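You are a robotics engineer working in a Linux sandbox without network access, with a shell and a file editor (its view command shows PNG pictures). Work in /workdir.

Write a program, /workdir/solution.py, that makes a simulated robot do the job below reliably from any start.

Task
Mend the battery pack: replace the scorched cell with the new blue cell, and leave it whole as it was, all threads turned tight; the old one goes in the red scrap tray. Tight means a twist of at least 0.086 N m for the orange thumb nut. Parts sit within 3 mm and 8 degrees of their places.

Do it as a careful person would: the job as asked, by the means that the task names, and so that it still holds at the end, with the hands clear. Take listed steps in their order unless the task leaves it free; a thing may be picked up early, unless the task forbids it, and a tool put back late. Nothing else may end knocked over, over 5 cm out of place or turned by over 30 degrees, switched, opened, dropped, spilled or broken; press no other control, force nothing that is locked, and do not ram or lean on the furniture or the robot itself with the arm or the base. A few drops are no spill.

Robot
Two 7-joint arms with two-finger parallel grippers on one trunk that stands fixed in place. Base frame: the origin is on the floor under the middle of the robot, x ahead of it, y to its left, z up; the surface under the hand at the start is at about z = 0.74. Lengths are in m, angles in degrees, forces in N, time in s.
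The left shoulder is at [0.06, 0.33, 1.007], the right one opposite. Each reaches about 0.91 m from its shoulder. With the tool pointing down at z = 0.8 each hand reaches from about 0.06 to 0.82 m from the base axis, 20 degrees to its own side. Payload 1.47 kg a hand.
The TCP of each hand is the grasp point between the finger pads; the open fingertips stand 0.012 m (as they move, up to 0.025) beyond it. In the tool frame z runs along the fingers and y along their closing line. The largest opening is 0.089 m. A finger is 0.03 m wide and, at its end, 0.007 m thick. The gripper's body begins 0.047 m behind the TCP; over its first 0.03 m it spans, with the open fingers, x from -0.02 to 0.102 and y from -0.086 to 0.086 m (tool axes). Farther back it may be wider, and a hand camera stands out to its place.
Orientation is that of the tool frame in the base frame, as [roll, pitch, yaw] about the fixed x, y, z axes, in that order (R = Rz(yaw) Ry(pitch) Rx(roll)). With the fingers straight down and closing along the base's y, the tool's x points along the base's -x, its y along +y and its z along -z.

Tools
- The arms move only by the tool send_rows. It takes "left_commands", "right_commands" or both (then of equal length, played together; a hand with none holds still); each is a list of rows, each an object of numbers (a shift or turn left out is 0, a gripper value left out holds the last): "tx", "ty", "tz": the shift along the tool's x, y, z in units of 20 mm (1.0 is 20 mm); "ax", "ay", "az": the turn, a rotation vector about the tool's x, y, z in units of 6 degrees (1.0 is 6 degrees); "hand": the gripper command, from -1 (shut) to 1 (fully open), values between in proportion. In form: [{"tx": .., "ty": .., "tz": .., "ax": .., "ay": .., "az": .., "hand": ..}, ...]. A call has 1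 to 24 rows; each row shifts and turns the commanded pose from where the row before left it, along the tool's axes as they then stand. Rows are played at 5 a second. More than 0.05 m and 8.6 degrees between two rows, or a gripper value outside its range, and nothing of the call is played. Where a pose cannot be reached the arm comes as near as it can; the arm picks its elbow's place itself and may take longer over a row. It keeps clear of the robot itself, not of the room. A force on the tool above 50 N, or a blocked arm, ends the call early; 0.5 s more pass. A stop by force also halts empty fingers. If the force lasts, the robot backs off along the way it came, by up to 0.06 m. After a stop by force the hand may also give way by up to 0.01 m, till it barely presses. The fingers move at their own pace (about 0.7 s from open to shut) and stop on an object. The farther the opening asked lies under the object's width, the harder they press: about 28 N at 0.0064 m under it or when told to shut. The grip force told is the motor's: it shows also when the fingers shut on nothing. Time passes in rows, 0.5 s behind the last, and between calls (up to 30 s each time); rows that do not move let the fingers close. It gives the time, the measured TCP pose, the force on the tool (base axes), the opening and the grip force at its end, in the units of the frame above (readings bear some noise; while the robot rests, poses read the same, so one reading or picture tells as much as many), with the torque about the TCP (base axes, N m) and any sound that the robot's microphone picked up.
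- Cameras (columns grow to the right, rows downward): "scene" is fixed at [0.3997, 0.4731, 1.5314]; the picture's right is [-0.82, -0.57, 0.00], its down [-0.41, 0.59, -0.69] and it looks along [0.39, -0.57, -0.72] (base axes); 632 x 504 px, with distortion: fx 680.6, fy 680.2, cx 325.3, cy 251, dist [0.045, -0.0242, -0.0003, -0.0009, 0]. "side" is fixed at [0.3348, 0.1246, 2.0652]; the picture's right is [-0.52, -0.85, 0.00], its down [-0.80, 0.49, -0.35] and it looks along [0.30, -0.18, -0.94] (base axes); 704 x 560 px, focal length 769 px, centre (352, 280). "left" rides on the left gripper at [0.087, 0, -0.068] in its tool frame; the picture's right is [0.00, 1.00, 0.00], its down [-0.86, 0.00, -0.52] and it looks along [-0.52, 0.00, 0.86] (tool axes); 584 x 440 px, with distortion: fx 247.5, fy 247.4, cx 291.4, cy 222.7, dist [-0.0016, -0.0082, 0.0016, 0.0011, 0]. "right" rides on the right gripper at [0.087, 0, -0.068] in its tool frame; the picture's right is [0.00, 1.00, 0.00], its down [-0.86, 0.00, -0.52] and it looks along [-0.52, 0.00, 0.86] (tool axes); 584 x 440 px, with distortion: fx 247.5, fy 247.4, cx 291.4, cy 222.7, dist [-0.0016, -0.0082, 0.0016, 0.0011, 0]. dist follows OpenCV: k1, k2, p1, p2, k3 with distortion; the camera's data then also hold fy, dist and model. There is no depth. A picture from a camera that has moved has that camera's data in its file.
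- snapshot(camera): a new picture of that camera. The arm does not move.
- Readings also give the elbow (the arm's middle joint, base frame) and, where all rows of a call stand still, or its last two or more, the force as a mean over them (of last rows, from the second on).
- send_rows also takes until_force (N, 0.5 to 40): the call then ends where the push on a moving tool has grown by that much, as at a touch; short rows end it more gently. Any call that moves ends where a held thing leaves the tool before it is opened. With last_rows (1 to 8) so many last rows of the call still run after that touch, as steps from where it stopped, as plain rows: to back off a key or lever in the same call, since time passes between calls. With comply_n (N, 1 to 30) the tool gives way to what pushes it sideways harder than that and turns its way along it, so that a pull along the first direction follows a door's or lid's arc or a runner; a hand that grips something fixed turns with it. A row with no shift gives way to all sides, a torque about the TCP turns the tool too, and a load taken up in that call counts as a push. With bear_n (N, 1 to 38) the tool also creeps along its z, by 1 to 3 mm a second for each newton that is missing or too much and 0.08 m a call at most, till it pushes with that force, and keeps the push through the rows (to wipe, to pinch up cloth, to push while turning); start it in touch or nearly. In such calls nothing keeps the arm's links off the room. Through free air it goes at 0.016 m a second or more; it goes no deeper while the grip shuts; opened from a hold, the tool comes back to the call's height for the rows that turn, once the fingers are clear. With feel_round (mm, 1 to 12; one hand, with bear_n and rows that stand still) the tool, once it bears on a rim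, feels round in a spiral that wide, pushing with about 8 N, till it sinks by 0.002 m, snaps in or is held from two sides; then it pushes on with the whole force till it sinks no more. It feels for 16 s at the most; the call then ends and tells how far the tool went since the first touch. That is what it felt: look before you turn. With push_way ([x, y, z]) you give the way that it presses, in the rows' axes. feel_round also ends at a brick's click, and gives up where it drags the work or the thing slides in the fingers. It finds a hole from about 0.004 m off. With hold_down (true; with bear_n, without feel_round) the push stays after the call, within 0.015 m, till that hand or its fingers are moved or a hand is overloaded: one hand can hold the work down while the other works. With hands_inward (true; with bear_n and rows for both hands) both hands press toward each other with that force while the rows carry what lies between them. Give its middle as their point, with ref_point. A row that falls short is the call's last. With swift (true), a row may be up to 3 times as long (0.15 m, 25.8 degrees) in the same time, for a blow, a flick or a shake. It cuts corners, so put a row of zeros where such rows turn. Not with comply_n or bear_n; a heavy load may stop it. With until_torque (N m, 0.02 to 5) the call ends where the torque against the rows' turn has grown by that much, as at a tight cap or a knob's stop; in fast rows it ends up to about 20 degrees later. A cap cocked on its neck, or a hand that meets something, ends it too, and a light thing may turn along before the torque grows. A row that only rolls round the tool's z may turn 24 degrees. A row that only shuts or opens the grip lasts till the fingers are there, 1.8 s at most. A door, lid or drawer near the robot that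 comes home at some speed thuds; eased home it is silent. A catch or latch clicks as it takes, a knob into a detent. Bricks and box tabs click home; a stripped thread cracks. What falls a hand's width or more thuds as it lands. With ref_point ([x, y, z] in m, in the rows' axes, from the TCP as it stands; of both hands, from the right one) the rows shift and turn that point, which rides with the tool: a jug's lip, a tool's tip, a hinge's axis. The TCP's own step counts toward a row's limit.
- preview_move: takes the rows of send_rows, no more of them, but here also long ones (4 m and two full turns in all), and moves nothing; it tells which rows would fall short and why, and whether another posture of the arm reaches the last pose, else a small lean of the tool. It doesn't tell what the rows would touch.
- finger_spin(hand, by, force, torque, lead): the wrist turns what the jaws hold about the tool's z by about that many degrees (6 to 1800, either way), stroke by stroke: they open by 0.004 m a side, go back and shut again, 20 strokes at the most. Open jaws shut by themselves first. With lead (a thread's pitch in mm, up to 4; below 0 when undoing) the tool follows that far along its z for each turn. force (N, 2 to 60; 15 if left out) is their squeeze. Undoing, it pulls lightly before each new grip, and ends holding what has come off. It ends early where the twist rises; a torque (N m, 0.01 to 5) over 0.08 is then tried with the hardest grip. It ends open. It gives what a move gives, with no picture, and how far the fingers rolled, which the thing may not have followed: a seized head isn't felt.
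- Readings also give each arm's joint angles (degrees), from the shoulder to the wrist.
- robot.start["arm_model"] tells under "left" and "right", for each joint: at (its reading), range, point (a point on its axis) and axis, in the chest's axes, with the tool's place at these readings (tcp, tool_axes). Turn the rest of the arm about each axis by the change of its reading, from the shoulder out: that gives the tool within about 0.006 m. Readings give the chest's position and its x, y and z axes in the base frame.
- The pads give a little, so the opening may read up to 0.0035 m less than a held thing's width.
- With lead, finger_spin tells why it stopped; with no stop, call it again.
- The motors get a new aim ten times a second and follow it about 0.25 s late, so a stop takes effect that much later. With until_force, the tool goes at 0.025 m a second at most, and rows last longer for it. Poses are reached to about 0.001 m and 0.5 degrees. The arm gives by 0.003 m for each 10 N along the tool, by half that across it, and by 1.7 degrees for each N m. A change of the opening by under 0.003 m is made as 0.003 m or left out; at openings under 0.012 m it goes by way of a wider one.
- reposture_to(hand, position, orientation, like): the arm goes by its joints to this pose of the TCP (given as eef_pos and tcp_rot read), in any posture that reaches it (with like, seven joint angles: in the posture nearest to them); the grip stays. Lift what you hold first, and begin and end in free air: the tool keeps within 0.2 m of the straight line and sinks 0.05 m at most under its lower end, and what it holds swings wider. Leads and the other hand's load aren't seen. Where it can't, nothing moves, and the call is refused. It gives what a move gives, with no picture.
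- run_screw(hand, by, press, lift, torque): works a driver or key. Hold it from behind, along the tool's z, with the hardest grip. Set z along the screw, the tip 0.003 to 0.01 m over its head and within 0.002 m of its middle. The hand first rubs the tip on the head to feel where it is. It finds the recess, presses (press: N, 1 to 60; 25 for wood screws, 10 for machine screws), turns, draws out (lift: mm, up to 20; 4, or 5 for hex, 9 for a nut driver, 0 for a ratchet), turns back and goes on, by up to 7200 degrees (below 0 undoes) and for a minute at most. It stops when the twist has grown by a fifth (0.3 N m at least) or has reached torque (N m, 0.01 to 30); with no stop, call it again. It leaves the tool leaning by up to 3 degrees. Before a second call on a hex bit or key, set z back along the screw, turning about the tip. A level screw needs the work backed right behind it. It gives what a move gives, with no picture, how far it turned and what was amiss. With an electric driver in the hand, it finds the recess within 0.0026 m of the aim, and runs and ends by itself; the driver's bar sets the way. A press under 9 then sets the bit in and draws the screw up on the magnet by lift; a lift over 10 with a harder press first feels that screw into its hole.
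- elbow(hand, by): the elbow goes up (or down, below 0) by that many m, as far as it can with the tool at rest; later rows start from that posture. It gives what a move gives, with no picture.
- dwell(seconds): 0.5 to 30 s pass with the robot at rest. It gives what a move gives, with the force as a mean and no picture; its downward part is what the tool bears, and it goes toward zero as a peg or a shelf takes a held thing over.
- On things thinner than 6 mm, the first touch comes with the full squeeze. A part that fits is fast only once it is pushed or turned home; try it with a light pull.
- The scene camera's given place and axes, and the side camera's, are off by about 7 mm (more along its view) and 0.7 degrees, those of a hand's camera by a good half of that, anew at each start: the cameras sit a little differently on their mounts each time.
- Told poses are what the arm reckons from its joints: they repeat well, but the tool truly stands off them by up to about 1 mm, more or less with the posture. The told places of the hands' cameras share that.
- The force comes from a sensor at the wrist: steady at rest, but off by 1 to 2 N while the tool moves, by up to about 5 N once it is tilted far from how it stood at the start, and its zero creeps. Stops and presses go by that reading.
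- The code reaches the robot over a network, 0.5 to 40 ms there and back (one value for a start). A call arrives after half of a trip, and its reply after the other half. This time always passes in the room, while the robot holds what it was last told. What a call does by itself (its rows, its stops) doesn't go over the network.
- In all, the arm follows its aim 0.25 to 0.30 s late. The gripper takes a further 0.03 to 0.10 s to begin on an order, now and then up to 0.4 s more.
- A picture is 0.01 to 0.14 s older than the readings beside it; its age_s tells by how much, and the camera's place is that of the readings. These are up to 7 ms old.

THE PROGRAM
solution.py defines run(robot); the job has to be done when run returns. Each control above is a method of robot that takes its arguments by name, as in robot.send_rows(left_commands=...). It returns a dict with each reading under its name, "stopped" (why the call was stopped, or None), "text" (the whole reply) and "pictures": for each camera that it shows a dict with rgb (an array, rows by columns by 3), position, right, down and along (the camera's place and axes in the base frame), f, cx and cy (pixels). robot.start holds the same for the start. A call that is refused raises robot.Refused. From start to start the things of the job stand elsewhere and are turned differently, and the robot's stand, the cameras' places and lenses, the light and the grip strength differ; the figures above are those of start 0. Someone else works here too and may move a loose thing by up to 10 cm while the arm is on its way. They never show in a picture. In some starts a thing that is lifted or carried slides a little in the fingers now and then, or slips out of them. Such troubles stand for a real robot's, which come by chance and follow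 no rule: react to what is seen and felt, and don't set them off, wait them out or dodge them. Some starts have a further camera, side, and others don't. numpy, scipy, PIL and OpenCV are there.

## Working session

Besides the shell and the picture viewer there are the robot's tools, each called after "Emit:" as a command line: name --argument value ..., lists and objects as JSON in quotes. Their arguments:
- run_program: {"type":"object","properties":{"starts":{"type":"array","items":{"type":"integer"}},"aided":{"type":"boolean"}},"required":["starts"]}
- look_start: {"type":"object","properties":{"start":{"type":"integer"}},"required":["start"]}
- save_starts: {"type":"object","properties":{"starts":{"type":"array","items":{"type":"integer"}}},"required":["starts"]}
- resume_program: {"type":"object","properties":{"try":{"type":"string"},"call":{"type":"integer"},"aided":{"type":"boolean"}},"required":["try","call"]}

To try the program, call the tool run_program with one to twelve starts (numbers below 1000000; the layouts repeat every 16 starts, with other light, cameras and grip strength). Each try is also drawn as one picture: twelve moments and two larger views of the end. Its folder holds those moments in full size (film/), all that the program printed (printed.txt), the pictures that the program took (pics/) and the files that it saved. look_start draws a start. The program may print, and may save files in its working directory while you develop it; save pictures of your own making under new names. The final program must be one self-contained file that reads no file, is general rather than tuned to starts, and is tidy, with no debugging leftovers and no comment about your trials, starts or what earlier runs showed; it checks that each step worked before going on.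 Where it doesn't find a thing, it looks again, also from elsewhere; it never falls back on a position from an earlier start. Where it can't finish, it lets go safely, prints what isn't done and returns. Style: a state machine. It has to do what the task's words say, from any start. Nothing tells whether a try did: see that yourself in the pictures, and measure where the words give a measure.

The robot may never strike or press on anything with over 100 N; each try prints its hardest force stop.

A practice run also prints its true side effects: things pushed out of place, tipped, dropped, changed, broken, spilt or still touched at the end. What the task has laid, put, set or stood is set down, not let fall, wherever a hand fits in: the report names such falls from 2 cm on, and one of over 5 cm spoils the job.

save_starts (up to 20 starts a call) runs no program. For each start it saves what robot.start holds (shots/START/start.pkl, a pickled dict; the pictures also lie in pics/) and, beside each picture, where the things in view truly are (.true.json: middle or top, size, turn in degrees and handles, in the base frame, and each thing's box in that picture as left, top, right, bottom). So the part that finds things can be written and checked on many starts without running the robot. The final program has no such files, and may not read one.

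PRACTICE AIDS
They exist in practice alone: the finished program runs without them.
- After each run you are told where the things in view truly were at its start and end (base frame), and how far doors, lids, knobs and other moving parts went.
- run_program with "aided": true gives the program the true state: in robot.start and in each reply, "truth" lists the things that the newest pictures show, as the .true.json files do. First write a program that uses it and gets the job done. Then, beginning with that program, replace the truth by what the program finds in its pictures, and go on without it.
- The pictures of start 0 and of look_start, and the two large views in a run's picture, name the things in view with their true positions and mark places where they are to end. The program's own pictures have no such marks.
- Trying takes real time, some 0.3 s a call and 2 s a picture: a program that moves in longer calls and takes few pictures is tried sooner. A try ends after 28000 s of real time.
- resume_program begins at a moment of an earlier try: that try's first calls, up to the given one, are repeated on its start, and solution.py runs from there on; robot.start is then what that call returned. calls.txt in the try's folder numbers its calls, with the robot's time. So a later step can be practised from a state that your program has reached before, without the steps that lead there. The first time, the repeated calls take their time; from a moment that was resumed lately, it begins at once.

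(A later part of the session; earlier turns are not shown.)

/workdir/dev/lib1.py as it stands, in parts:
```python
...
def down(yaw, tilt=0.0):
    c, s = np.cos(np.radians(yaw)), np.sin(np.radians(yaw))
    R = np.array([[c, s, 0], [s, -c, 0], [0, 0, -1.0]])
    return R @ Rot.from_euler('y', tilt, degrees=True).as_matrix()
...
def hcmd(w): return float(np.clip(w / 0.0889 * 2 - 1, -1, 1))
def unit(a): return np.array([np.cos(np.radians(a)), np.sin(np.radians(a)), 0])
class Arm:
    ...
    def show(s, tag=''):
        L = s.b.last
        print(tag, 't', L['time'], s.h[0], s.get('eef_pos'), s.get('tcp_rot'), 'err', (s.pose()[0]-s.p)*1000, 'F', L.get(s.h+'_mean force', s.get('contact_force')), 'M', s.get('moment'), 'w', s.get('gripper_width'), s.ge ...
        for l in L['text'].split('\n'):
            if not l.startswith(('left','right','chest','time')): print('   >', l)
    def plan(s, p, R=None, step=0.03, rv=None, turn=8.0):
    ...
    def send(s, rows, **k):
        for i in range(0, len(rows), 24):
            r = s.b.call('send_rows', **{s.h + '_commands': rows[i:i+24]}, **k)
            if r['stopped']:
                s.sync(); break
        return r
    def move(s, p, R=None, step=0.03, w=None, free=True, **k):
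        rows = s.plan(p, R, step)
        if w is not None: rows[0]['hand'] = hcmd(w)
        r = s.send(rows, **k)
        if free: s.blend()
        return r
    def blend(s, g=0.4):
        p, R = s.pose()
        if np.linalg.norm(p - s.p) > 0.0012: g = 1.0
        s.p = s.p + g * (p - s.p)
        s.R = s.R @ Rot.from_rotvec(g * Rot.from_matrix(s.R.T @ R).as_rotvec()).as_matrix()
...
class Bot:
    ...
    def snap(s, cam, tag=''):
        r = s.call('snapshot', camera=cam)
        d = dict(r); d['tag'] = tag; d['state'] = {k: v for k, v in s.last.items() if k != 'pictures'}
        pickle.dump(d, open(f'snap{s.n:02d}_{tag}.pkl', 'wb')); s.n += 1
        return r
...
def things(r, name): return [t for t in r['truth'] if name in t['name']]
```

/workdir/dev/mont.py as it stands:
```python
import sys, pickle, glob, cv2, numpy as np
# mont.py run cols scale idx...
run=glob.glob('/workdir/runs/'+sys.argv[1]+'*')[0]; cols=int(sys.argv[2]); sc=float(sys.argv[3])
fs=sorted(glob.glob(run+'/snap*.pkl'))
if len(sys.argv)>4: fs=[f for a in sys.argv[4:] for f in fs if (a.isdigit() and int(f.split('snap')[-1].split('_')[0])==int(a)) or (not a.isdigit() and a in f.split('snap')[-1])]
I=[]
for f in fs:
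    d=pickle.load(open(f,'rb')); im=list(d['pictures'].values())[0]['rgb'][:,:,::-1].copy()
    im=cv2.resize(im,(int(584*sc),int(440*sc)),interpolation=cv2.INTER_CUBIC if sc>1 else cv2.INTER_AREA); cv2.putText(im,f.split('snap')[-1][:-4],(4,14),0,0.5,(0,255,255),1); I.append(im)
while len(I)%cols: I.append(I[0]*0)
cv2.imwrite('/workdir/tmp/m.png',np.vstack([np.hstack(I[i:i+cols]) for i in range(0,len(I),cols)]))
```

```bash
cd /workdir; cat > tmp/a.py <<'E'
import pickle, json, numpy as np, cv2, glob
ims=[]
for s in range(36):
    d=pickle.load(open(f'shots/{s}/start.pkl','rb'))
    out=[]
    for h in ('left','right'):
        P=d['pictures'][h]; im=P['rgb']
        t=np.median(im[140:210,200:400].reshape(-1,3),0)
        out.append((t.astype(int).tolist(), round(float(np.std(np.diff(im[150:190,250:330,1].astype(float),axis=1))/1.41),1), round(P['f'],1)))
    P=d['pictures']['left']; col=P['rgb'][:,292].astype(float); bl=(col[:,2]-col[:,0])>25
    r=np.argmax(np.convolve(bl,np.ones(10),'valid')>=10); ray=P['along']+P['down']*(r-P['cy'])/P['f']; X=P['position']+ray*(0.74-P['position'][2])/ray[2]
    H=[t for f in glob.glob(f'shots/{s}/pics/*.true.json') for t in json.load(open(f))['things'] if t['name']=='cell holder'][0]
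    C=[t for f in glob.glob(f'shots/{s}/pics/*.true.json') for t in json.load(open(f))['things'] if t['name']=='blue cell'][0]
    if s<20 or s>31: print(s,len(d['pictures']),out,'edge x %.2f'%X[0], H['centre'][:2],H['yaw'],C['centre'][:2])
    ims.append(cv2.resize(d['pictures']['left']['rgb'][60:400],(292,170),interpolation=cv2.INTER_AREA)[:,:,::-1])
cv2.imwrite('tmp/m.png',np.vstack([np.hstack(ims[5*k:5*k+5]) for k in range(7)]))
E
python3 tmp/a.py
```

```text
0 4 [([136, 165, 184], 1.3, 247.5), ([108, 125, 140], 1.7, 247.5)] edge x 0.36 [0.644, -0.048] -123.0 [0.71, 0.163]
1 4 [([141, 174, 197], 0.8, 247.5), ([120, 146, 163], 1.5, 247.5)] edge x 0.25 [0.535, -0.096] -56.0 [0.641, 0.099]
2 4 [([116, 139, 154], 1.7, 247.5), ([134, 159, 177], 1.5, 247.5)] edge x 0.30 [0.604, 0.016] -107.0 [0.721, 0.227]
3 4 [([149, 170, 188], 1.7, 247.5), ([119, 146, 166], 1.1, 247.5)] edge x 0.28 [0.617, -0.107] -85.0 [0.567, 0.094]
4 4 [([133, 167, 191], 1.6, 247.5), ([106, 105, 109], 2.7, 247.5)] edge x 0.23 [0.631, 0.134] -102.0 [0.484, 0.253]
5 4 [([144, 195, 230], 0.9, 247.5), ([139, 167, 185], 0.9, 247.5)] edge x 0.31 [0.655, 0.03] -76.0 [0.659, 0.298]
6 4 [([122, 145, 161], 1.5, 247.5), ([100, 127, 142], 1.2, 247.5)] edge x 0.31 [0.571, -0.032] -128.0 [0.675, 0.17]
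7 4 [([113, 142, 161], 1.9, 247.5), ([111, 136, 155], 0.7, 247.5)] edge x 0.28 [0.516, -0.059] -91.0 [0.568, 0.15]
8 4 [([188, 209, 226], 1.9, 247.5), ([139, 165, 184], 1.6, 247.5)] edge x 0.23 [0.577, 0.087] -99.0 [0.574, 0.304]
9 4 [([115, 141, 162], 2.0, 247.5), ([92, 122, 146], 1.5, 247.5)] edge x 0.30 [0.581, -0.067] -100.0 [0.622, 0.064]
10 4 [([123, 143, 162], 3.9, 247.5), ([96, 115, 126], 2.4, 247.5)] edge x 0.28 [0.514, -0.122] -94.0 [0.627, 0.068]
11 4 [([118, 149, 171], 1.3, 247.5), ([108, 134, 155], 0.7, 247.5)] edge x 0.30 [0.642, 0.032] -82.0 [0.678, 0.343]
12 4 [([131, 148, 154], 2.0, 247.5), ([124, 144, 150], 0.6, 247.5)] edge x 0.41 [0.576, -0.088] -93.0 [0.501, 0.074]
13 4 [([155, 178, 192], 1.3, 247.5), ([125, 160, 181], 0.9, 247.5)] edge x 0.20 [0.543, 0.06] -116.0 [0.499, 0.368]
14 4 [([127, 156, 177], 1.9, 247.5), ([108, 128, 145], 1.0, 247.5)] edge x 0.28 [0.612, -0.008] -57.0 [0.633, 0.187]
15 4 [([165, 202, 230], 0.9, 247.5), ([120, 148, 167], 1.0, 247.5)] edge x 0.30 [0.573, -0.066] -75.0 [0.669, 0.06]
16 4 [([115, 141, 162], 0.7, 247.5), ([114, 138, 156], 1.3, 247.5)] edge x 0.36 [0.644, -0.048] -123.0 [0.71, 0.163]
17 4 [([128, 159, 187], 1.5, 247.5), ([142, 172, 195], 1.9, 247.5)] edge x 0.29 [0.535, -0.096] -56.0 [0.641, 0.099]
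18 4 [([141, 171, 180], 0.7, 247.5), ([115, 139, 149], 0.8, 247.5)] edge x 0.30 [0.604, 0.016] -107.0 [0.721, 0.227]
19 4 [([127, 149, 163], 0.6, 247.5), ([125, 159, 182], 1.4, 247.5)] edge x 0.22 [0.617, -0.107] -85.0 [0.567, 0.094]
32 4 [([133, 161, 183], 2.0, 247.5), ([135, 160, 179], 0.8, 247.5)] edge x 0.36 [0.644, -0.048] -123.0 [0.71, 0.163]
33 4 [([167, 198, 220], 0.8, 247.5), ([122, 150, 166], 1.0, 247.5)] edge x 0.26 [0.535, -0.096] -56.0 [0.641, 0.099]
34 4 [([148, 180, 202], 0.7, 247.5), ([123, 153, 172], 1.6, 247.5)] edge x 0.31 [0.604, 0.016] -107.0 [0.721, 0.227]
35 4 [([127, 149, 156], 1.6, 247.5), ([103, 122, 129], 1.3, 247.5)] edge x 0.21 [0.617, -0.107] -85.0 [0.567, 0.094]
```

View /workdir/tmp/m.png

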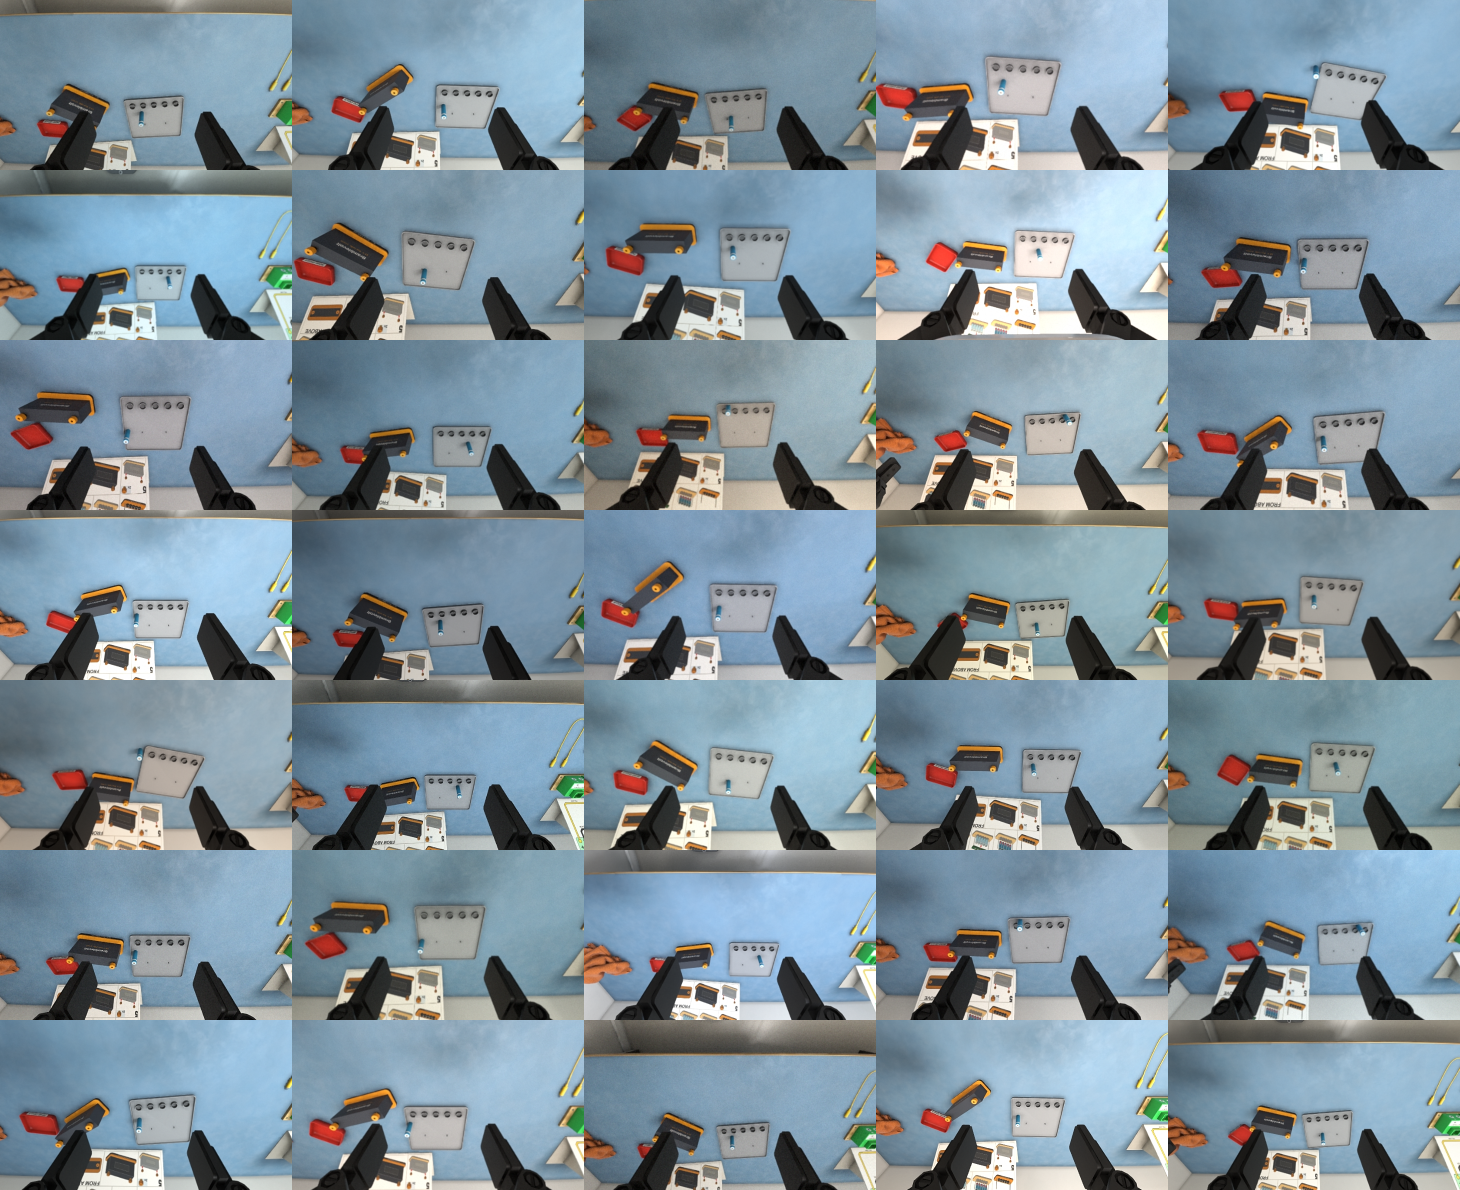

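```bash
cd /workdir; cat > dev/e11.py <<'E'
SH={'left':np.array([0.06,0.33,1.007]),'right':np.array([0.06,-0.33,1.007])}
def clampreach(h,p):
    p=np.array(p,float); d=p[:2]-SH[h][:2]; r=np.linalg.norm(d); m=0.076+np.sqrt(0.63**2-(p[2]+0.247-1.007)**2)
    if r>m: p[:2]=SH[h][:2]+d*m/r
    return p
def run(robot):
    b = Bot(robot)
    H = things(robot.start,'holder')[0]; c=np.array(H['centre'])
    C = np.array(things(robot.start,'blue cell')[0]['centre']); S=np.array(things(robot.start,'scrap')[0]['top'])
    def go(a,p,hd,tag,w=None):
        p=clampreach(a.h,p)
        rows=a.plan(p,down(hd),step=0.04)
        if w is not None: rows[0]['hand']=hcmd(w)
        a.send(rows+[dict(tx=0.0)]); a.show(tag); a.blend(); b.snap(a.h,a.h[0]+tag)
    b.L.move([0.32,0.36,1.05],down(180)); b.R.move([0.32,-0.36,1.05],down(180))
    for a,s in ((b.L,1),(b.R,-1)):
        go(a,[0.56,0.12*s,1.04],180,'survey')
        for hd,z,back in ((0,0.97,0.03),(0,0.90,0.0),(60,0.91,0.02),(120,0.92,0.02),(180,0.90,0.0)):
            h=180+s*hd
            p=c+unit(h)*back; p[2]=z
            go(a,p,h,f'cal{hd}')
        go(a,a.p+Z*0.02,180+s*90,'mid')
        if s>0:
            go(a,[C[0],C[1],0.93],180,'cell'); go(a,[C[0],C[1],0.86],180,'cell2',w=0.05)
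        else:
            go(a,[S[0],S[1],0.93],180,'scrap')
        a.move([a.p[0],a.p[1],0.96]); a.move([0.32,0.36*s,1.05],down(180),w=0.0889)
E
cat dev/lib1.py dev/e11.py > solution.py
```

```text
(no output)
```

Emit:
run_program --starts '[0,4,5,8,10,12]' --aided true

```text
start 0: the program ran to its end; ended at 57 s after 40 calls; force stops 0; side effects: none; picture: runs/014_start0/film.png
truly, at the start (base frame, m): cell holder middle [0.644, -0.048, 0.795], turned -123.0 degrees; blue cell middle [0.71, 0.163, 0.776], turned 50.0 degrees; pack cover middle [0.644, -0.048, 0.796], turned -123.0 degrees; orange thumb nut middle [0.681, 0.008, 0.846], turned -123.0 degrees; orange thumb nut middle [0.607, -0.104, 0.846], turned -123.0 degrees; red scrap tray top [0.804, -0.228, 0.744], turned -97.0 degrees; pack parts tray middle [0.746, 0.219, 0.748], turned -85.0 degrees
truly, at the end (base frame, m): cell holder middle [0.644, -0.048, 0.795], turned -123.0 degrees; blue cell middle [0.71, 0.163, 0.776], turned 50.0 degrees; pack cover middle [0.644, -0.048, 0.796], turned -123.0 degrees; orange thumb nut middle [0.681, 0.008, 0.846], turned -123.0 degrees; orange thumb nut middle [0.607, -0.104, 0.846], turned -123.0 degrees; red scrap tray top [0.804, -0.228, 0.744], turned -97.0 degrees
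79.9] err [ 0.5 -0.2 -0.1] F [0.4, 0.1, 0.2] M [-0.02, 0.06, 0.0] w 0.0889 0.1 q7 -161.1 
cal0 t 8.7 l [0.6127, -0.0472, 0.9699] [-179.9, 0.0, -179.9] err [-0.7204  0.4046 -0.1   ] F [-0.1, 0.1, 0.4] M [-0.01, 0.01, 0.0] w 0.0889 0.0 q7 -151.3 
cal0 t 9.9 l [0.6392, -0.0439, 0.8997] [179.8, -0.1, 180.0] err [-0.258   1.1601 -0.3   ] F [0.2, -0.1, -0.3] M [0.01, 0.04, -0.01] w 0.0889 0.0 q7 -152.6 
cal60 t 12.2 l [0.6274, -0.0612, 0.9109] [-179.9, -0.1, -120.1] err [ 0.8768 -1.0288  0.9   ] F [0.4, 0.0, -0.2] M [0.0, 0.06, 0.0] w 0.0889 0.1 q7 -93.0 
cal120 t 14.6 l [0.63, -0.0487, 0.9185] [-179.7, 0.1, -59.8] err [-0.5416  1.0084 -1.5   ] F [0.6, 0.6, -0.5] M [-0.07, 0.1, -0.01] w 0.0889 0.2 q7 -36.7 
cal180 t 16.9 l [0.6394, -0.0455, 0.9011] [179.8, -0.2, -0.2] err [-0.058  -0.4399  1.1   ] F [0.4, 0.0, 0.3] M [0.01, 0.07, 0.01] w 0.0889 0.0 q7 19.7 
mid t 20.1 l [0.6359, -0.0432, 0.9212] [-180.0, 0.1, -90.2] err [ 0.7422 -0.7336  0.76  ] F [0.2, -0.1, 0.0] M [0.02, 0.04, 0.01] w 0.0889 0.1 q7 -66.4 
cell t 23.2 l [0.7091, 0.1642, 0.9291] [-179.8, -0.1, -179.9] err [-0.9  1.2 -0.9] F [0.2, -0.1, 0.3] M [0.0, 0.03, 0.01] w 0.0889 0.0 q7 -172.2 
cell2 t 24.4 l [0.7093, 0.1624, 0.8596] [-179.8, -0.1, -179.8] err [-0.7 -0.6 -0.4] F [0.0, 0.3, -0.2] M [-0.03, 0.0, 0.0] w 0.0499 0.0 q7 -172.6 
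survey t 33.4 r [0.5602, -0.1195, 1.0401] [180.0, 0.0, -180.0] err [0.2 0.5 0.1] F [0.1, 0.2, -0.2] M [-0.02, 0.02, 0.0] w 0.0889 0.1 q7 -167.9 
cal0 t 34.9 r [0.6141, -0.0479, 0.9703] [180.0, 0.0, -180.0] err [0.1 0.1 0.3] F [-0.1, -0.1, -0.3] M [0.01, -0.01, 0.0] w 0.0889 0.1 q7 -167.8 
cal0 t 36.2 r [0.6443, -0.0481, 0.9005] [180.0, 0.0, -180.0] err [ 0.3 -0.1  0.5] F [-0.1, 0.1, -0.2] M [-0.01, -0.02, 0.0] w 0.0889 0.0 q7 -170.2 
cal60 t 38.5 r [0.6342, -0.031, 0.9097] [179.9, 0.1, 120.0] err [ 0.2    -0.3205 -0.3   ] F [-0.1, -0.2, -0.4] M [0.03, -0.03, -0.01] w 0.0889 0.0 q7 -111.1 
cal120 t 40.9 r [0.6541, -0.0305, 0.9204] [-179.9, 0.1, 60.0] err [0.1    0.1795 0.4   ] F [0.0, 0.0, -0.3] M [0.0, 0.0, 0.0] w 0.0889 0.0 q7 -52.6 
cal180 t 43.2 r [0.6442, -0.0483, 0.9009] [-179.8, 0.1, 0.1] err [ 0.2 -0.3  0.9] F [0.0, 0.1, -0.1] M [-0.02, 0.01, 0.01] w 0.0889 0.0 q7 1.6 
mid t 46.4 r [0.6438, -0.0479, 0.9209] [180.0, 0.0, 90.2] err [-0.28  0.22  0.54] F [0.1, -0.1, -0.2] M [0.01, 0.02, 0.0] w 0.0889 0.1 q7 -84.3 
scrap t 50.3 r [0.7354, -0.2368, 0.9301] [-179.8, 0.2, -179.9] err [-0.9039  0.4809  0.1   ] F [0.0, 0.2, -0.2] M [-0.02, 0.0, 0.0] w 0.0889 0.1 q7 -175.6

start 4: the program ran to its end; ended at 54 s after 40 calls; force stops 0; side effects: none; picture: runs/014_start4/film.png
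truly, at the start (base frame, m): cell holder middle [0.631, 0.134, 0.795], turned -102.0 degrees; blue cell middle [0.484, 0.253, 0.772], turned -30.0 degrees; pack cover middle [0.631, 0.134, 0.796], turned -102.0 degrees; orange thumb nut middle [0.646, 0.199, 0.846], turned -102.0 degrees; orange thumb nut middle [0.617, 0.069, 0.846], turned -102.0 degrees; red scrap tray top [0.615, -0.041, 0.744], turned -86.0 degrees; red scrap tray middle [0.615, -0.041, 0.752], turned -86.0 degrees; pack parts tray middle [0.598, 0.362, 0.748], turned -102.0 degrees; orange workshop t-shirt middle [0.609, -0.389, 0.776], its own corners (two of the hem, then the upper outer ends) [[0.613, -0.308, 0.742], [0.632, -0.384, 0.741], [0.511, -0.405, 0.741], [0.682, -0.328, 0.743]], the middle of its top edge [0.557, -0.479, 0.742], 17% lying open; battery pack leaflet middle [0.86, 0.136, 0.873], turned -92.0 degrees
truly, at the end (base frame, m): cell holder middle [0.631, 0.134, 0.795], turned -102.0 degrees; blue cell middle [0.484, 0.253, 0.772], turned -30.0 degrees; pack cover middle [0.631, 0.134, 0.796], turned -102.0 degrees; orange thumb nut middle [0.646, 0.199, 0.846], turned -102.0 degrees; orange thumb nut middle [0.617, 0.069, 0.846], turned -102.0 degrees; red scrap tray top [0.615, -0.041, 0.744], turned -86.0 degrees; orange workshop t-shirt middle [0.609, -0.389, 0.776], its own corners (two of the hem, then the upper outer ends) [[0.613, -0.308, 0.742], [0.632, -0.384, 0.741], [0.511, -0.405, 0.741], [0.682, -0.328, 0.743]], the middle of its top edge [0.557, -0.479, 0.742], 17% lying open; pack parts tray middle [0.598, 0.362, 0.748], turned -102.0 degrees
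1.0397] [-179.9, -0.1, -179.9] err [ 0.  -0.4 -0.3] F [-0.2, -0.3, -0.1] M [0.03, -0.03, 0.0] w 0.0889 0.0 q7 -172.7 
cal0 t 9.2 l [0.6017, 0.1342, 0.9695] [-179.8, 0.0, -179.9] err [ 0.7  0.2 -0.5] F [-0.4, -0.1, -0.1] M [0.01, -0.06, 0.02] w 0.0889 0.1 q7 -175.5 
cal0 t 10.4 l [0.6314, 0.1341, 0.9001] [-179.8, -0.1, -179.9] err [0.4 0.1 0.1] F [0.1, 0.1, 0.1] M [-0.01, 0.02, 0.01] w 0.0889 0.1 q7 -175.5 
cal60 t 12.8 l [0.6212, 0.1168, 0.9097] [179.9, 0.2, -119.9] err [ 0.2     0.1205 -0.3   ] F [-0.1, -0.1, -0.2] M [0.02, -0.01, 0.01] w 0.0889 0.1 q7 -116.7 
cal120 t 15.2 l [0.6414, 0.117, 0.9205] [180.0, 0.0, -59.9] err [0.4    0.3205 0.5   ] F [0.1, 0.1, -0.1] M [-0.01, 0.02, 0.01] w 0.0889 0.1 q7 -60.9 
cal180 t 17.6 l [0.6311, 0.1337, 0.9001] [179.9, 0.0, -0.4] err [ 0.1 -0.3  0.1] F [-0.6, 0.0, 0.0] M [0.0, -0.11, 0.01] w 0.0889 0.1 q7 -8.0 
mid t 20.9 l [0.6309, 0.1342, 0.921] [-180.0, -0.1, -90.1] err [-0.14  0.32  0.96] F [0.0, 0.0, -0.2] M [0.0, -0.01, -0.01] w 0.0889 0.0 q7 -90.9 
cell t 24.1 l [0.484, 0.253, 0.9305] [179.7, 0.1, -179.9] err [0.  0.  0.5] F [0.0, 0.1, 0.0] M [0.01, 0.0, 0.0] w 0.0889 0.1 q7 -161.7 
cell2 t 25.3 l [0.4839, 0.2529, 0.8605] [-180.0, -0.2, 179.7] err [-0.1 -0.1  0.5] F [0.1, -0.1, -0.1] M [0.02, 0.02, -0.01] w 0.0502 0.1 q7 -173.3 
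survey t 31.7 r [0.561, -0.1195, 1.0395] [180.0, -0.1, -180.0] err [ 1.   0.5 -0.5] F [-0.2, -0.2, -0.3] M [0.03, -0.03, 0.0] w 0.0889 0.1 q7 -159.1 
cal0 t 33.7 r [0.5686, 0.1056, 0.9692] [-179.9, 0.0, -180.0] err [ 0.0538 -0.5653 -0.8   ] F [0.0, 0.2, 0.0] M [-0.02, 0.0, 0.0] w 0.0889 0.0 q7 -140.3 
cal0 t 34.9 r [0.5956, 0.1052, 0.9004] [180.0, 0.0, -180.0] err [-0.0821 -0.1003  0.4   ] F [0.2, 0.1, -0.1] M [0.0, 0.03, 0.0] w 0.0889 0.2 q7 -141.7 
cal60 t 37.3 r [0.5827, 0.1177, 0.9103] [179.9, 0.0, 120.0] err [ 0.6339 -0.2164  0.3   ] F [0.2, 0.0, 0.1] M [0.01, 0.03, 0.0] w 0.0889 0.2 q7 -83.7 
cal120 t 39.8 r [0.5872, 0.1071, 0.9198] [179.9, -0.1, 59.9] err [-0.5651 -0.1188 -0.2   ] F [0.1, 0.1, 0.1] M [-0.01, 0.02, 0.0] w 0.0889 0.1 q7 -26.9 
cal180 t 42.2 r [0.5952, 0.1051, 0.8999] [-180.0, 0.0, 0.1] err [-0.4821 -0.2003 -0.1   ] F [0.2, 0.0, -0.2] M [0.02, 0.04, 0.0] w 0.0889 0.1 q7 29.2 
mid t 45.4 r [0.5921, 0.1022, 0.9202] [179.8, -0.1, 89.9] err [ 0.2526 -0.0603  0.24  ] F [0.1, 0.0, 0.1] M [0.02, 0.01, 0.01] w 0.0889 0.1 q7 -55.6 
scrap t 48.6 r [0.6154, -0.0409, 0.9297] [-179.9, -0.2, -179.9] err [ 0.4  0.1 -0.3] F [0.0, 0.1, 0.0] M [0.0, 0.0, 0.0] w 0.0889 0.1 q7 -154.7

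start 5: the program ran to its end; ended at 52 s after 40 calls; force stops 0; side effects: none; picture: runs/014_start5/film.png
truly, at the start (base frame, m): cell holder middle [0.655, 0.03, 0.795], turned -76.0 degrees; blue cell middle [0.659, 0.298, 0.776], turned 66.0 degrees; pack cover middle [0.655, 0.03, 0.796], turned -76.0 degrees; orange thumb nut middle [0.638, 0.095, 0.846], turned -76.0 degrees; orange thumb nut middle [0.671, -0.035, 0.846], turned -76.0 degrees; red scrap tray top [0.699, -0.167, 0.744], turned -95.0 degrees; red scrap tray middle [0.699, -0.167, 0.752], turned -95.0 degrees
truly, at the end (base frame, m): cell holder middle [0.655, 0.03, 0.795], turned -76.0 degrees; blue cell middle [0.659, 0.298, 0.776], turned 66.0 degrees; pack cover middle [0.655, 0.03, 0.796], turned -76.0 degrees; orange thumb nut middle [0.638, 0.095, 0.846], turned -76.0 degrees; orange thumb nut middle [0.671, -0.035, 0.846], turned -76.0 degrees; red scrap tray top [0.699, -0.167, 0.744], turned -95.0 degrees
1191, 1.0397] [-180.0, 0.0, -180.0] err [ 0.6 -0.9 -0.3] F [0.0, -0.1, -0.2] M [0.02, 0.0, 0.0] w 0.0888 0.1 q7 -171.2 
cal0 t 8.3 l [0.6244, 0.0292, 0.9693] [-180.0, 0.0, -180.0] err [-0.6 -0.8 -0.7] F [0.0, -0.1, -0.1] M [0.02, 0.0, -0.01] w 0.0888 0.1 q7 -167.6 
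cal0 t 9.4 l [0.6553, 0.0305, 0.8997] [-180.0, -0.1, -180.0] err [ 0.3  0.5 -0.3] F [0.1, -0.1, -0.3] M [0.01, 0.03, -0.01] w 0.0888 0.1 q7 -169.8 
cal60 t 11.8 l [0.6452, 0.0133, 0.911] [-179.9, 0.0, -120.1] err [0.2    0.6205 1.    ] F [-0.1, -0.1, 0.0] M [0.01, -0.01, 0.01] w 0.0888 0.1 q7 -110.1 
cal120 t 14.1 l [0.6655, 0.0127, 0.9201] [-179.9, 0.2, -60.1] err [0.5    0.0205 0.1   ] F [0.1, -0.1, -0.1] M [0.02, 0.02, -0.01] w 0.0888 0.0 q7 -49.1 
cal180 t 16.5 l [0.6552, 0.0304, 0.901] [179.8, 0.0, 0.0] err [0.2 0.4 1. ] F [0.2, -0.2, -0.1] M [0.04, 0.02, 0.0] w 0.0888 0.0 q7 4.1 
mid t 19.6 l [0.6549, 0.0294, 0.9208] [179.9, -0.1, -89.8] err [-0.18 -0.76  0.4 ] F [0.2, -0.2, -0.2] M [0.03, 0.03, -0.01] w 0.0888 0.0 q7 -82.0 
cell t 22.9 l [0.6592, 0.2976, 0.9308] [179.9, 0.4, 180.0] err [ 0.2 -0.4  0.8] F [-0.1, -0.2, -0.1] M [0.03, -0.01, 0.0] w 0.0888 0.1 q7 -175.4 
cell2 t 24.1 l [0.659, 0.2987, 0.8606] [179.8, -0.1, 179.9] err [0.  0.7 0.6] F [0.1, -0.2, 0.1] M [0.03, 0.02, 0.0] w 0.0499 0.1 q7 -174.9 
survey t 31.4 r [0.5603, -0.1195, 1.0401] [-180.0, -0.1, -179.9] err [0.3 0.5 0.1] F [-0.2, 0.1, 0.2] M [0.0, -0.03, -0.01] w 0.0888 0.0 q7 -168.2 
cal0 t 33.2 r [0.6252, 0.0306, 0.9699] [179.9, 0.0, -179.9] err [ 0.2  0.6 -0.1] F [0.0, 0.3, 0.3] M [-0.05, 0.0, -0.01] w 0.0888 0.0 q7 -159.2 
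cal0 t 34.4 r [0.6509, 0.027, 0.8994] [-180.0, -0.1, -180.0] err [ 0.3354 -0.3164 -0.6   ] F [-0.1, 0.1, 0.0] M [-0.01, -0.01, 0.0] w 0.0888 0.1 q7 -161.4 
cal60 t 36.7 r [0.6377, 0.0432, 0.9108] [-180.0, -0.1, 119.9] err [-0.3697  0.3495  0.8   ] F [-0.4, 0.4, 0.0] M [-0.05, -0.05, 0.0] w 0.0888 0.1 q7 -101.6 
cal120 t 39.1 r [0.6419, 0.0325, 0.9202] [179.9, -0.1, 60.0] err [ 0.3823 -0.1753  0.2   ] F [0.0, 0.1, 0.2] M [-0.01, 0.0, -0.01] w 0.0888 0.1 q7 -44.2 
cal180 t 41.4 r [0.6507, 0.0269, 0.9] [179.9, 0.0, 0.1] err [ 0.1354 -0.4164  0.    ] F [-0.2, 0.0, 0.0] M [0.0, -0.04, -0.01] w 0.0888 0.0 q7 13.8 
mid t 44.6 r [0.6467, 0.0251, 0.9205] [179.9, -0.1, 89.9] err [0.2432 0.4669 0.5   ] F [-0.3, 0.2, 0.0] M [-0.02, -0.04, -0.01] w 0.0888 0.1 q7 -73.6 
scrap t 47.9 r [0.6993, -0.1669, 0.9301] [-179.9, 0.0, -180.0] err [0.3 0.1 0.1] F [-0.2, 0.1, 0.0] M [0.0, -0.03, -0.01] w 0.0888 0.0 q7 -175.1

start 8: the program ran to its end; ended at 54 s after 40 calls; force stops 0; side effects: none; picture: runs/014_start8/film.png
truly, at the start (base frame, m): cell holder middle [0.577, 0.087, 0.795], turned -99.0 degrees; blue cell middle [0.574, 0.304, 0.776], turned -140.0 degrees; pack cover middle [0.577, 0.087, 0.796], turned -99.0 degrees; orange thumb nut middle [0.587, 0.153, 0.846], turned -99.0 degrees; orange thumb nut middle [0.567, 0.021, 0.846], turned -99.0 degrees; red scrap tray top [0.603, -0.098, 0.744], turned 139.0 degrees; pack parts tray middle [0.606, 0.319, 0.748], turned -93.0 degrees; red scrap tray middle [0.603, -0.098, 0.752], turned 139.0 degrees
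truly, at the end (base frame, m): cell holder middle [0.577, 0.087, 0.795], turned -99.0 degrees; blue cell middle [0.574, 0.304, 0.776], turned -140.0 degrees; pack cover middle [0.577, 0.087, 0.796], turned -99.0 degrees; orange thumb nut middle [0.587, 0.153, 0.846], turned -99.0 degrees; orange thumb nut middle [0.567, 0.021, 0.846], turned -99.0 degrees; red scrap tray top [0.603, -0.098, 0.744], turned 139.0 degrees; orange workshop t-shirt middle [0.609, -0.439, 0.776], its own corners (two of the hem, then the upper outer ends) [[0.613, -0.358, 0.742], [0.632, -0.434, 0.741], [0.511, -0.455, 0.741], [0.682, -0.378, 0.743]], the middle of its top edge [0.557, -0.529, 0.742], 17% lying open; pack parts tray middle [0.606, 0.319, 0.748], turned -93.0 degrees
7.1 l [0.5599, 0.119, 1.0396] [180.0, -0.1, 179.9] err [-0.1 -1.  -0.4] F [0.3, 0.4, -0.7] M [-0.07, 0.05, 0.01] w 0.0888 0.0 q7 -163.9 
cal0 t 8.3 l [0.5469, 0.0867, 0.9703] [180.0, 0.0, -180.0] err [-0.1 -0.3  0.3] F [-0.2, 0.4, 0.2] M [-0.06, -0.02, 0.0] w 0.0888 0.1 q7 -161.5 
cal0 t 9.6 l [0.5776, 0.0876, 0.8998] [180.0, -0.1, -180.0] err [ 0.6  0.6 -0.2] F [-0.3, 0.0, -0.3] M [-0.01, -0.05, 0.0] w 0.0888 0.0 q7 -166.1 
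cal60 t 12.0 l [0.5671, 0.0694, 0.9106] [-179.8, 0.0, -119.7] err [ 0.1    -0.2795  0.6   ] F [0.0, 0.3, -0.2] M [-0.05, 0.0, 0.0] w 0.0888 0.0 q7 -107.6 
cal120 t 14.4 l [0.5869, 0.0701, 0.9201] [-179.9, 0.0, -60.2] err [-0.1     0.4205  0.1   ] F [-0.1, 0.2, 0.0] M [-0.03, -0.02, 0.0] w 0.0888 0.1 q7 -53.0 
cal180 t 16.8 l [0.5767, 0.0868, 0.9004] [179.9, -0.1, 0.1] err [-0.3 -0.2  0.4] F [-0.1, 0.4, 0.2] M [-0.06, -0.01, 0.0] w 0.0888 0.0 q7 -0.5 
mid t 20.0 l [0.5773, 0.0872, 0.9206] [-179.9, 0.0, -90.1] err [0.42 0.28 0.44] F [-0.4, 0.2, -0.2] M [-0.03, -0.07, 0.01] w 0.0888 0.1 q7 -81.8 
cell t 23.4 l [0.5741, 0.3044, 0.9312] [-179.8, -0.2, 179.9] err [0.1 0.4 1.2] F [0.5, 0.1, 0.0] M [-0.02, 0.07, 0.0] w 0.0888 0.1 q7 -175.7 
cell2 t 24.6 l [0.5732, 0.3035, 0.8592] [179.5, 0.0, 179.9] err [-0.8 -0.5 -0.8] F [-0.2, 0.3, -0.3] M [-0.05, -0.04, 0.0] w 0.05 0.0 q7 -173.8 
survey t 32.7 r [0.5619, -0.1201, 1.0408] [-180.0, 0.0, 180.0] err [ 1.9 -0.1  0.8] F [-0.1, 0.2, -0.2] M [-0.04, -0.02, 0.0] w 0.0888 0.1 q7 -161.2 
cal0 t 34.7 r [0.5465, 0.0865, 0.9694] [-180.0, 0.0, 180.0] err [-0.5 -0.5 -0.6] F [-0.2, 0.1, -0.6] M [-0.03, -0.03, -0.01] w 0.0888 0.0 q7 -144.5 
cal0 t 36.0 r [0.5774, 0.086, 0.8996] [-180.0, 0.0, 180.0] err [ 0.4 -1.  -0.4] F [-0.1, 0.0, -0.4] M [-0.01, -0.02, 0.0] w 0.0888 0.1 q7 -146.4 
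cal60 t 38.4 r [0.5669, 0.1041, 0.9103] [179.9, 0.1, 119.9] err [-0.1    -0.2205  0.3   ] F [-0.1, -0.1, -0.1] M [0.01, -0.02, 0.0] w 0.0888 0.0 q7 -87.8 
cal120 t 40.8 r [0.5872, 0.104, 0.9199] [179.8, 0.1, 60.0] err [ 0.2    -0.3205 -0.1   ] F [0.1, 0.0, -0.3] M [0.0, 0.01, 0.0] w 0.0888 0.1 q7 -30.8 
cal180 t 43.2 r [0.5765, 0.0869, 0.9008] [-180.0, 0.0, -0.1] err [-0.5 -0.1  0.8] F [0.2, 0.2, 0.0] M [-0.03, 0.02, 0.0] w 0.0888 0.0 q7 23.6 
mid t 46.4 r [0.5765, 0.0876, 0.9208] [179.8, -0.1, 89.9] err [-0.3   0.64  0.48] F [0.1, 0.2, -0.1] M [-0.03, 0.01, 0.0] w 0.0888 0.1 q7 -61.2 
scrap t 49.6 r [0.6023, -0.0979, 0.9298] [179.8, 0.1, 179.9] err [-0.7  0.1 -0.2] F [0.0, 0.2, -0.2] M [-0.03, 0.0, 0.0] w 0.0888 0.0 q7 -162.8

start 10: the program ran to its end; ended at 53 s after 40 calls; force stops 0; side effects: none; picture: runs/014_start10/film.png
truly, at the start (base frame, m): cell holder middle [0.514, -0.122, 0.795], turned -94.0 degrees; blue cell middle [0.627, 0.068, 0.776], turned 31.0 degrees; pack cover middle [0.514, -0.122, 0.796], turned -94.0 degrees; orange thumb nut middle [0.518, -0.055, 0.846], turned -94.0 degrees; orange thumb nut middle [0.51, -0.189, 0.846], turned -94.0 degrees; red scrap tray top [0.644, -0.296, 0.744], turned -71.0 degrees; pack parts tray middle [0.604, 0.167, 0.748], turned -90.0 degrees; red scrap tray middle [0.644, -0.296, 0.752], turned -71.0 degrees
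truly, at the end (base frame, m): cell holder middle [0.514, -0.122, 0.795], turned -94.0 degrees; blue cell middle [0.627, 0.068, 0.776], turned 31.0 degrees; pack cover middle [0.514, -0.122, 0.796], turned -94.0 degrees; orange thumb nut middle [0.518, -0.055, 0.846], turned -94.0 degrees; orange thumb nut middle [0.51, -0.189, 0.846], turned -94.0 degrees; red scrap tray top [0.644, -0.296, 0.744], turned -71.0 degrees; red scrap tray middle [0.644, -0.296, 0.752], turned -71.0 degrees
survey t 6.7 l [0.5611, 0.12, 1.0399] [179.9, -0.1, -180.0] err [ 1.1  0.  -0.1] F [-0.1, -0.2, -0.3] M [0.02, 0.0, 0.0] w 0.0888 0.1 q7 -162.6 
cal0 t 8.9 l [0.4841, -0.1221, 0.9704] [-180.0, 0.0, -179.9] err [ 0.1 -0.1  0.4] F [0.0, -0.3, 0.4] M [0.04, 0.0, -0.01] w 0.0888 0.1 q7 -139.7 
cal0 t 10.1 l [0.5147, -0.1217, 0.8999] [-180.0, 0.0, -179.9] err [ 0.7  0.3 -0.1] F [-0.1, -0.3, 0.1] M [0.04, -0.02, -0.01] w 0.0888 0.3 q7 -143.2 
cal60 t 12.5 l [0.5044, -0.14, 0.9109] [-179.9, 0.0, -119.9] err [ 0.4    -0.6795  0.9   ] F [-0.3, -0.3, 0.0] M [0.04, -0.04, 0.01] w 0.0888 0.1 q7 -84.7 
cal120 t 14.8 l [0.5242, -0.139, 0.92] [-179.9, -0.1, -60.1] err [0.2    0.3205 0.    ] F [-0.1, 0.0, -0.3] M [0.0, -0.02, 0.0] w 0.0888 0.0 q7 -28.6 
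cal180 t 17.4 l [0.514, -0.122, 0.9007] [179.9, -0.1, -0.2] err [0.  0.  0.7] F [-0.3, -0.2, 0.2] M [0.02, -0.04, 0.0] w 0.0888 0.0 q7 25.2 
mid t 20.6 l [0.5137, -0.1225, 0.9206] [-179.9, -0.1, -89.9] err [-0.3  -0.5   0.32] F [0.0, 0.0, 0.2] M [0.01, 0.0, 0.0] w 0.0888 0.1 q7 -58.5 
cell t 23.8 l [0.6273, 0.0683, 0.9309] [179.9, 0.0, 179.8] err [0.3 0.3 0.9] F [0.2, 0.1, 0.0] M [-0.02, 0.02, 0.0] w 0.0888 0.1 q7 -164.4 
cell2 t 24.9 l [0.6261, 0.0679, 0.8591] [179.8, -0.1, 179.9] err [-0.9 -0.1 -0.9] F [-0.1, -0.4, 0.1] M [0.06, -0.02, 0.01] w 0.05 0.1 q7 -165.1 
survey t 32.6 r [0.5605, -0.1201, 1.0401] [179.9, -0.1, -180.0] err [ 0.5 -0.1  0.1] F [0.0, 0.2, 0.2] M [-0.02, 0.0, -0.01] w 0.0888 0.1 q7 -140.2 
cal0 t 34.0 r [0.4838, -0.122, 0.9696] [-180.0, -0.1, -180.0] err [-0.2  0.  -0.4] F [0.1, -0.6, 0.1] M [0.09, 0.02, 0.01] w 0.0888 0.1 q7 -142.7 
cal0 t 35.2 r [0.5139, -0.1225, 0.8995] [179.9, -0.2, 179.9] err [-0.1 -0.5 -0.5] F [0.1, -0.5, 0.1] M [0.07, 0.01, 0.0] w 0.0888 0.1 q7 -136.2 
cal60 t 37.6 r [0.5045, -0.1046, 0.9108] [179.9, 0.0, 119.9] err [0.5    0.0795 0.8   ] F [0.2, -0.3, 0.0] M [0.05, 0.03, -0.01] w 0.0888 0.0 q7 -80.5 
cal120 t 40.0 r [0.5244, -0.1048, 0.92] [-179.9, -0.1, 60.2] err [ 0.4    -0.1205  0.    ] F [0.3, -0.2, 0.3] M [0.03, 0.05, -0.01] w 0.0888 0.1 q7 -21.4 
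cal180 t 42.4 r [0.5139, -0.1225, 0.8996] [-179.9, -0.1, 0.0] err [-0.1 -0.5 -0.4] F [0.3, 0.0, 0.1] M [0.0, 0.03, 0.01] w 0.0888 0.0 q7 36.1 
mid t 45.5 r [0.5135, -0.1221, 0.9208] [179.8, 0.3, 90.0] err [-0.46  0.1   0.96] F [0.4, 0.0, 0.1] M [-0.01, 0.05, 0.0] w 0.0888 0.0 q7 -47.0 
scrap t 48.7 r [0.6441, -0.2957, 0.9306] [-179.7, -0.2, 180.0] err [0.1 0.3 0.6] F [0.3, -0.2, 0.3] M [0.03, 0.04, 0.0] w 0.0888 0.0 q7 -149.0

start 12: the program ran to its end; ended at 54 s after 40 calls; force stops 0; side effects: none; picture: runs/014_start12/film.png
truly, at the start (base frame, m): cell holder middle [0.576, -0.088, 0.795], turned -93.0 degrees; blue cell middle [0.501, 0.074, 0.776], turned -37.0 degrees; pack cover middle [0.576, -0.088, 0.796], turned -93.0 degrees; orange thumb nut middle [0.579, -0.021, 0.846], turned -93.0 degrees; orange thumb nut middle [0.573, -0.155, 0.846], turned -93.0 degrees; red scrap tray top [0.649, -0.269, 0.744], turned -93.0 degrees; red scrap tray middle [0.649, -0.269, 0.752], turned -93.0 degrees; orange workshop t-shirt middle [0.609, -0.588, 0.776], its own corners (two of the hem, then the upper outer ends) [[0.614, -0.508, 0.742], [0.632, -0.584, 0.741], [0.511, -0.605, 0.741], [0.682, -0.528, 0.743]], the middle of its top edge [0.557, -0.679, 0.742], 17% lying open; pack parts tray middle [0.602, 0.146, 0.748], turned -89.0 degrees
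truly, at the end (base frame, m): cell holder middle [0.576, -0.088, 0.795], turned -93.0 degrees; blue cell middle [0.501, 0.074, 0.776], turned -37.0 degrees; pack cover middle [0.576, -0.088, 0.796], turned -93.0 degrees; orange thumb nut middle [0.579, -0.021, 0.846], turned -93.0 degrees; orange thumb nut middle [0.573, -0.155, 0.846], turned -93.0 degrees; red scrap tray top [0.649, -0.269, 0.744], turned -93.0 degrees
vey t 6.7 l [0.5606, 0.1197, 1.0391] [179.9, -0.1, 180.0] err [ 0.6 -0.3 -0.9] F [0.0, -0.1, -0.3] M [0.02, 0.0, -0.01] w 0.0888 0.1 q7 -160.9 
cal0 t 8.8 l [0.5458, -0.0881, 0.9694] [-180.0, 0.0, 180.0] err [-0.2 -0.1 -0.6] F [-0.1, -0.2, 0.0] M [0.03, -0.02, 0.0] w 0.0888 0.1 q7 -144.3 
cal0 t 9.9 l [0.5761, -0.0879, 0.8995] [-180.0, -0.1, 180.0] err [ 0.1  0.1 -0.5] F [0.2, -0.4, 0.0] M [0.04, 0.03, 0.0] w 0.0888 0.0 q7 -146.1 
cal60 t 12.3 l [0.5658, -0.1052, 0.9106] [-180.0, -0.1, -119.8] err [-0.2     0.1205  0.6   ] F [0.2, 0.0, -0.2] M [-0.01, 0.03, 0.0] w 0.0888 0.1 q7 -87.6 
cal120 t 14.6 l [0.5859, -0.105, 0.9199] [180.0, 0.0, -60.1] err [-0.1     0.3205 -0.1   ] F [0.0, 0.0, 0.0] M [0.0, 0.01, 0.0] w 0.0888 0.0 q7 -31.0 
cal180 t 17.0 l [0.5756, -0.0878, 0.9005] [179.8, 0.0, -0.2] err [-0.4  0.2  0.5] F [-0.1, -0.1, -0.2] M [0.0, -0.01, 0.01] w 0.0888 0.0 q7 23.0 
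mid t 20.1 l [0.576, -0.0883, 0.9206] [-180.0, 0.1, -89.9] err [ 0.16 -0.38  0.4 ] F [-0.1, 0.0, 0.0] M [-0.01, -0.01, 0.01] w 0.0888 0.0 q7 -60.6 
cell t 23.3 l [0.5012, 0.0741, 0.9301] [179.7, 0.2, -179.8] err [0.2 0.1 0.1] F [0.0, 0.1, 0.0] M [-0.01, 0.0, 0.0] w 0.0888 0.2 q7 -152.6 
cell2 t 24.4 l [0.5004, 0.0743, 0.8597] [179.7, 0.1, -179.8] err [-0.6  0.3 -0.3] F [-0.1, 0.1, -0.1] M [-0.01, -0.01, -0.01] w 0.05 0.1 q7 -155.4 
survey t 31.4 r [0.5606, -0.1198, 1.04] [180.0, 0.0, -180.0] err [0.6 0.2 0. ] F [0.3, -0.1, 0.1] M [0.01, 0.05, 0.0] w 0.0888 0.0 q7 -167.0 
cal0 t 32.6 r [0.5459, -0.0883, 0.9697] [180.0, 0.0, -180.0] err [-0.1 -0.3 -0.3] F [0.5, -0.1, 0.2] M [0.02, 0.07, -0.01] w 0.0888 0.0 q7 -163.9 
cal0 t 33.7 r [0.5762, -0.0881, 0.8996] [180.0, 0.0, -180.0] err [ 0.2 -0.1 -0.4] F [0.4, 0.0, 0.4] M [0.01, 0.07, 0.02] w 0.0888 0.0 q7 -169.8 
cal60 t 36.1 r [0.566, -0.071, 0.9101] [-179.9, -0.2, 120.0] err [ 0.     -0.3205  0.1   ] F [0.2, -0.3, 0.3] M [0.04, 0.03, -0.01] w 0.0888 0.0 q7 -112.2 
cal120 t 38.4 r [0.5861, -0.0705, 0.9206] [-180.0, 0.0, 59.9] err [0.1    0.1795 0.6   ] F [0.4, -0.1, -0.2] M [0.01, 0.06, 0.0] w 0.0888 0.2 q7 -57.2 
cal180 t 40.8 r [0.5756, -0.0886, 0.8999] [-179.9, -0.1, 0.0] err [-0.4 -0.6 -0.1] F [0.4, 0.0, 0.2] M [0.0, 0.06, 0.0] w 0.0888 0.1 q7 -4.3 
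mid t 44.0 r [0.5756, -0.0888, 0.9206] [-179.8, 0.0, 90.1] err [-0.24 -0.56  0.64] F [0.5, 0.0, -0.1] M [0.0, 0.08, 0.0] w 0.0888 0.1 q7 -86.3 
scrap t 47.9 r [0.6494, -0.2688, 0.9295] [-179.7, 0.1, 180.0] err [ 0.4  0.2 -0.5] F [0.5, 0.2, -0.2] M [-0.03, 0.07, 0.0] w 0.0888 0.0 q7 -175.2
```

```bash
cd /workdir; ls runs; python3 dev/mont.py 013 5 0.55; cut -c1-175 runs/013*/printed.txt
```

```text
002_start7
003_start1
004_start1
005_start7
006_start7
007_start7
008_start7
009_start7
010_start7
011_start7
012_start7
014_start0
014_start10
014_start12
014_start4
014_start5
014_start8Traceback (most recent call last):
  File "/workdir/dev/mont.py", line 3, in <module>
    run=glob.glob('/workdir/runs/'+sys.argv[1]+'*')[0]; cols=int(sys.argv[2]); sc=float(sys.argv[3])
        ~~~~~~~~~~~~~~~~~~~~~~~~~~~~~~~~~~~~~~~~~~~^^^
IndexError: list index out of range
cut: 'runs/013*/printed.txt': No such file or directory
```

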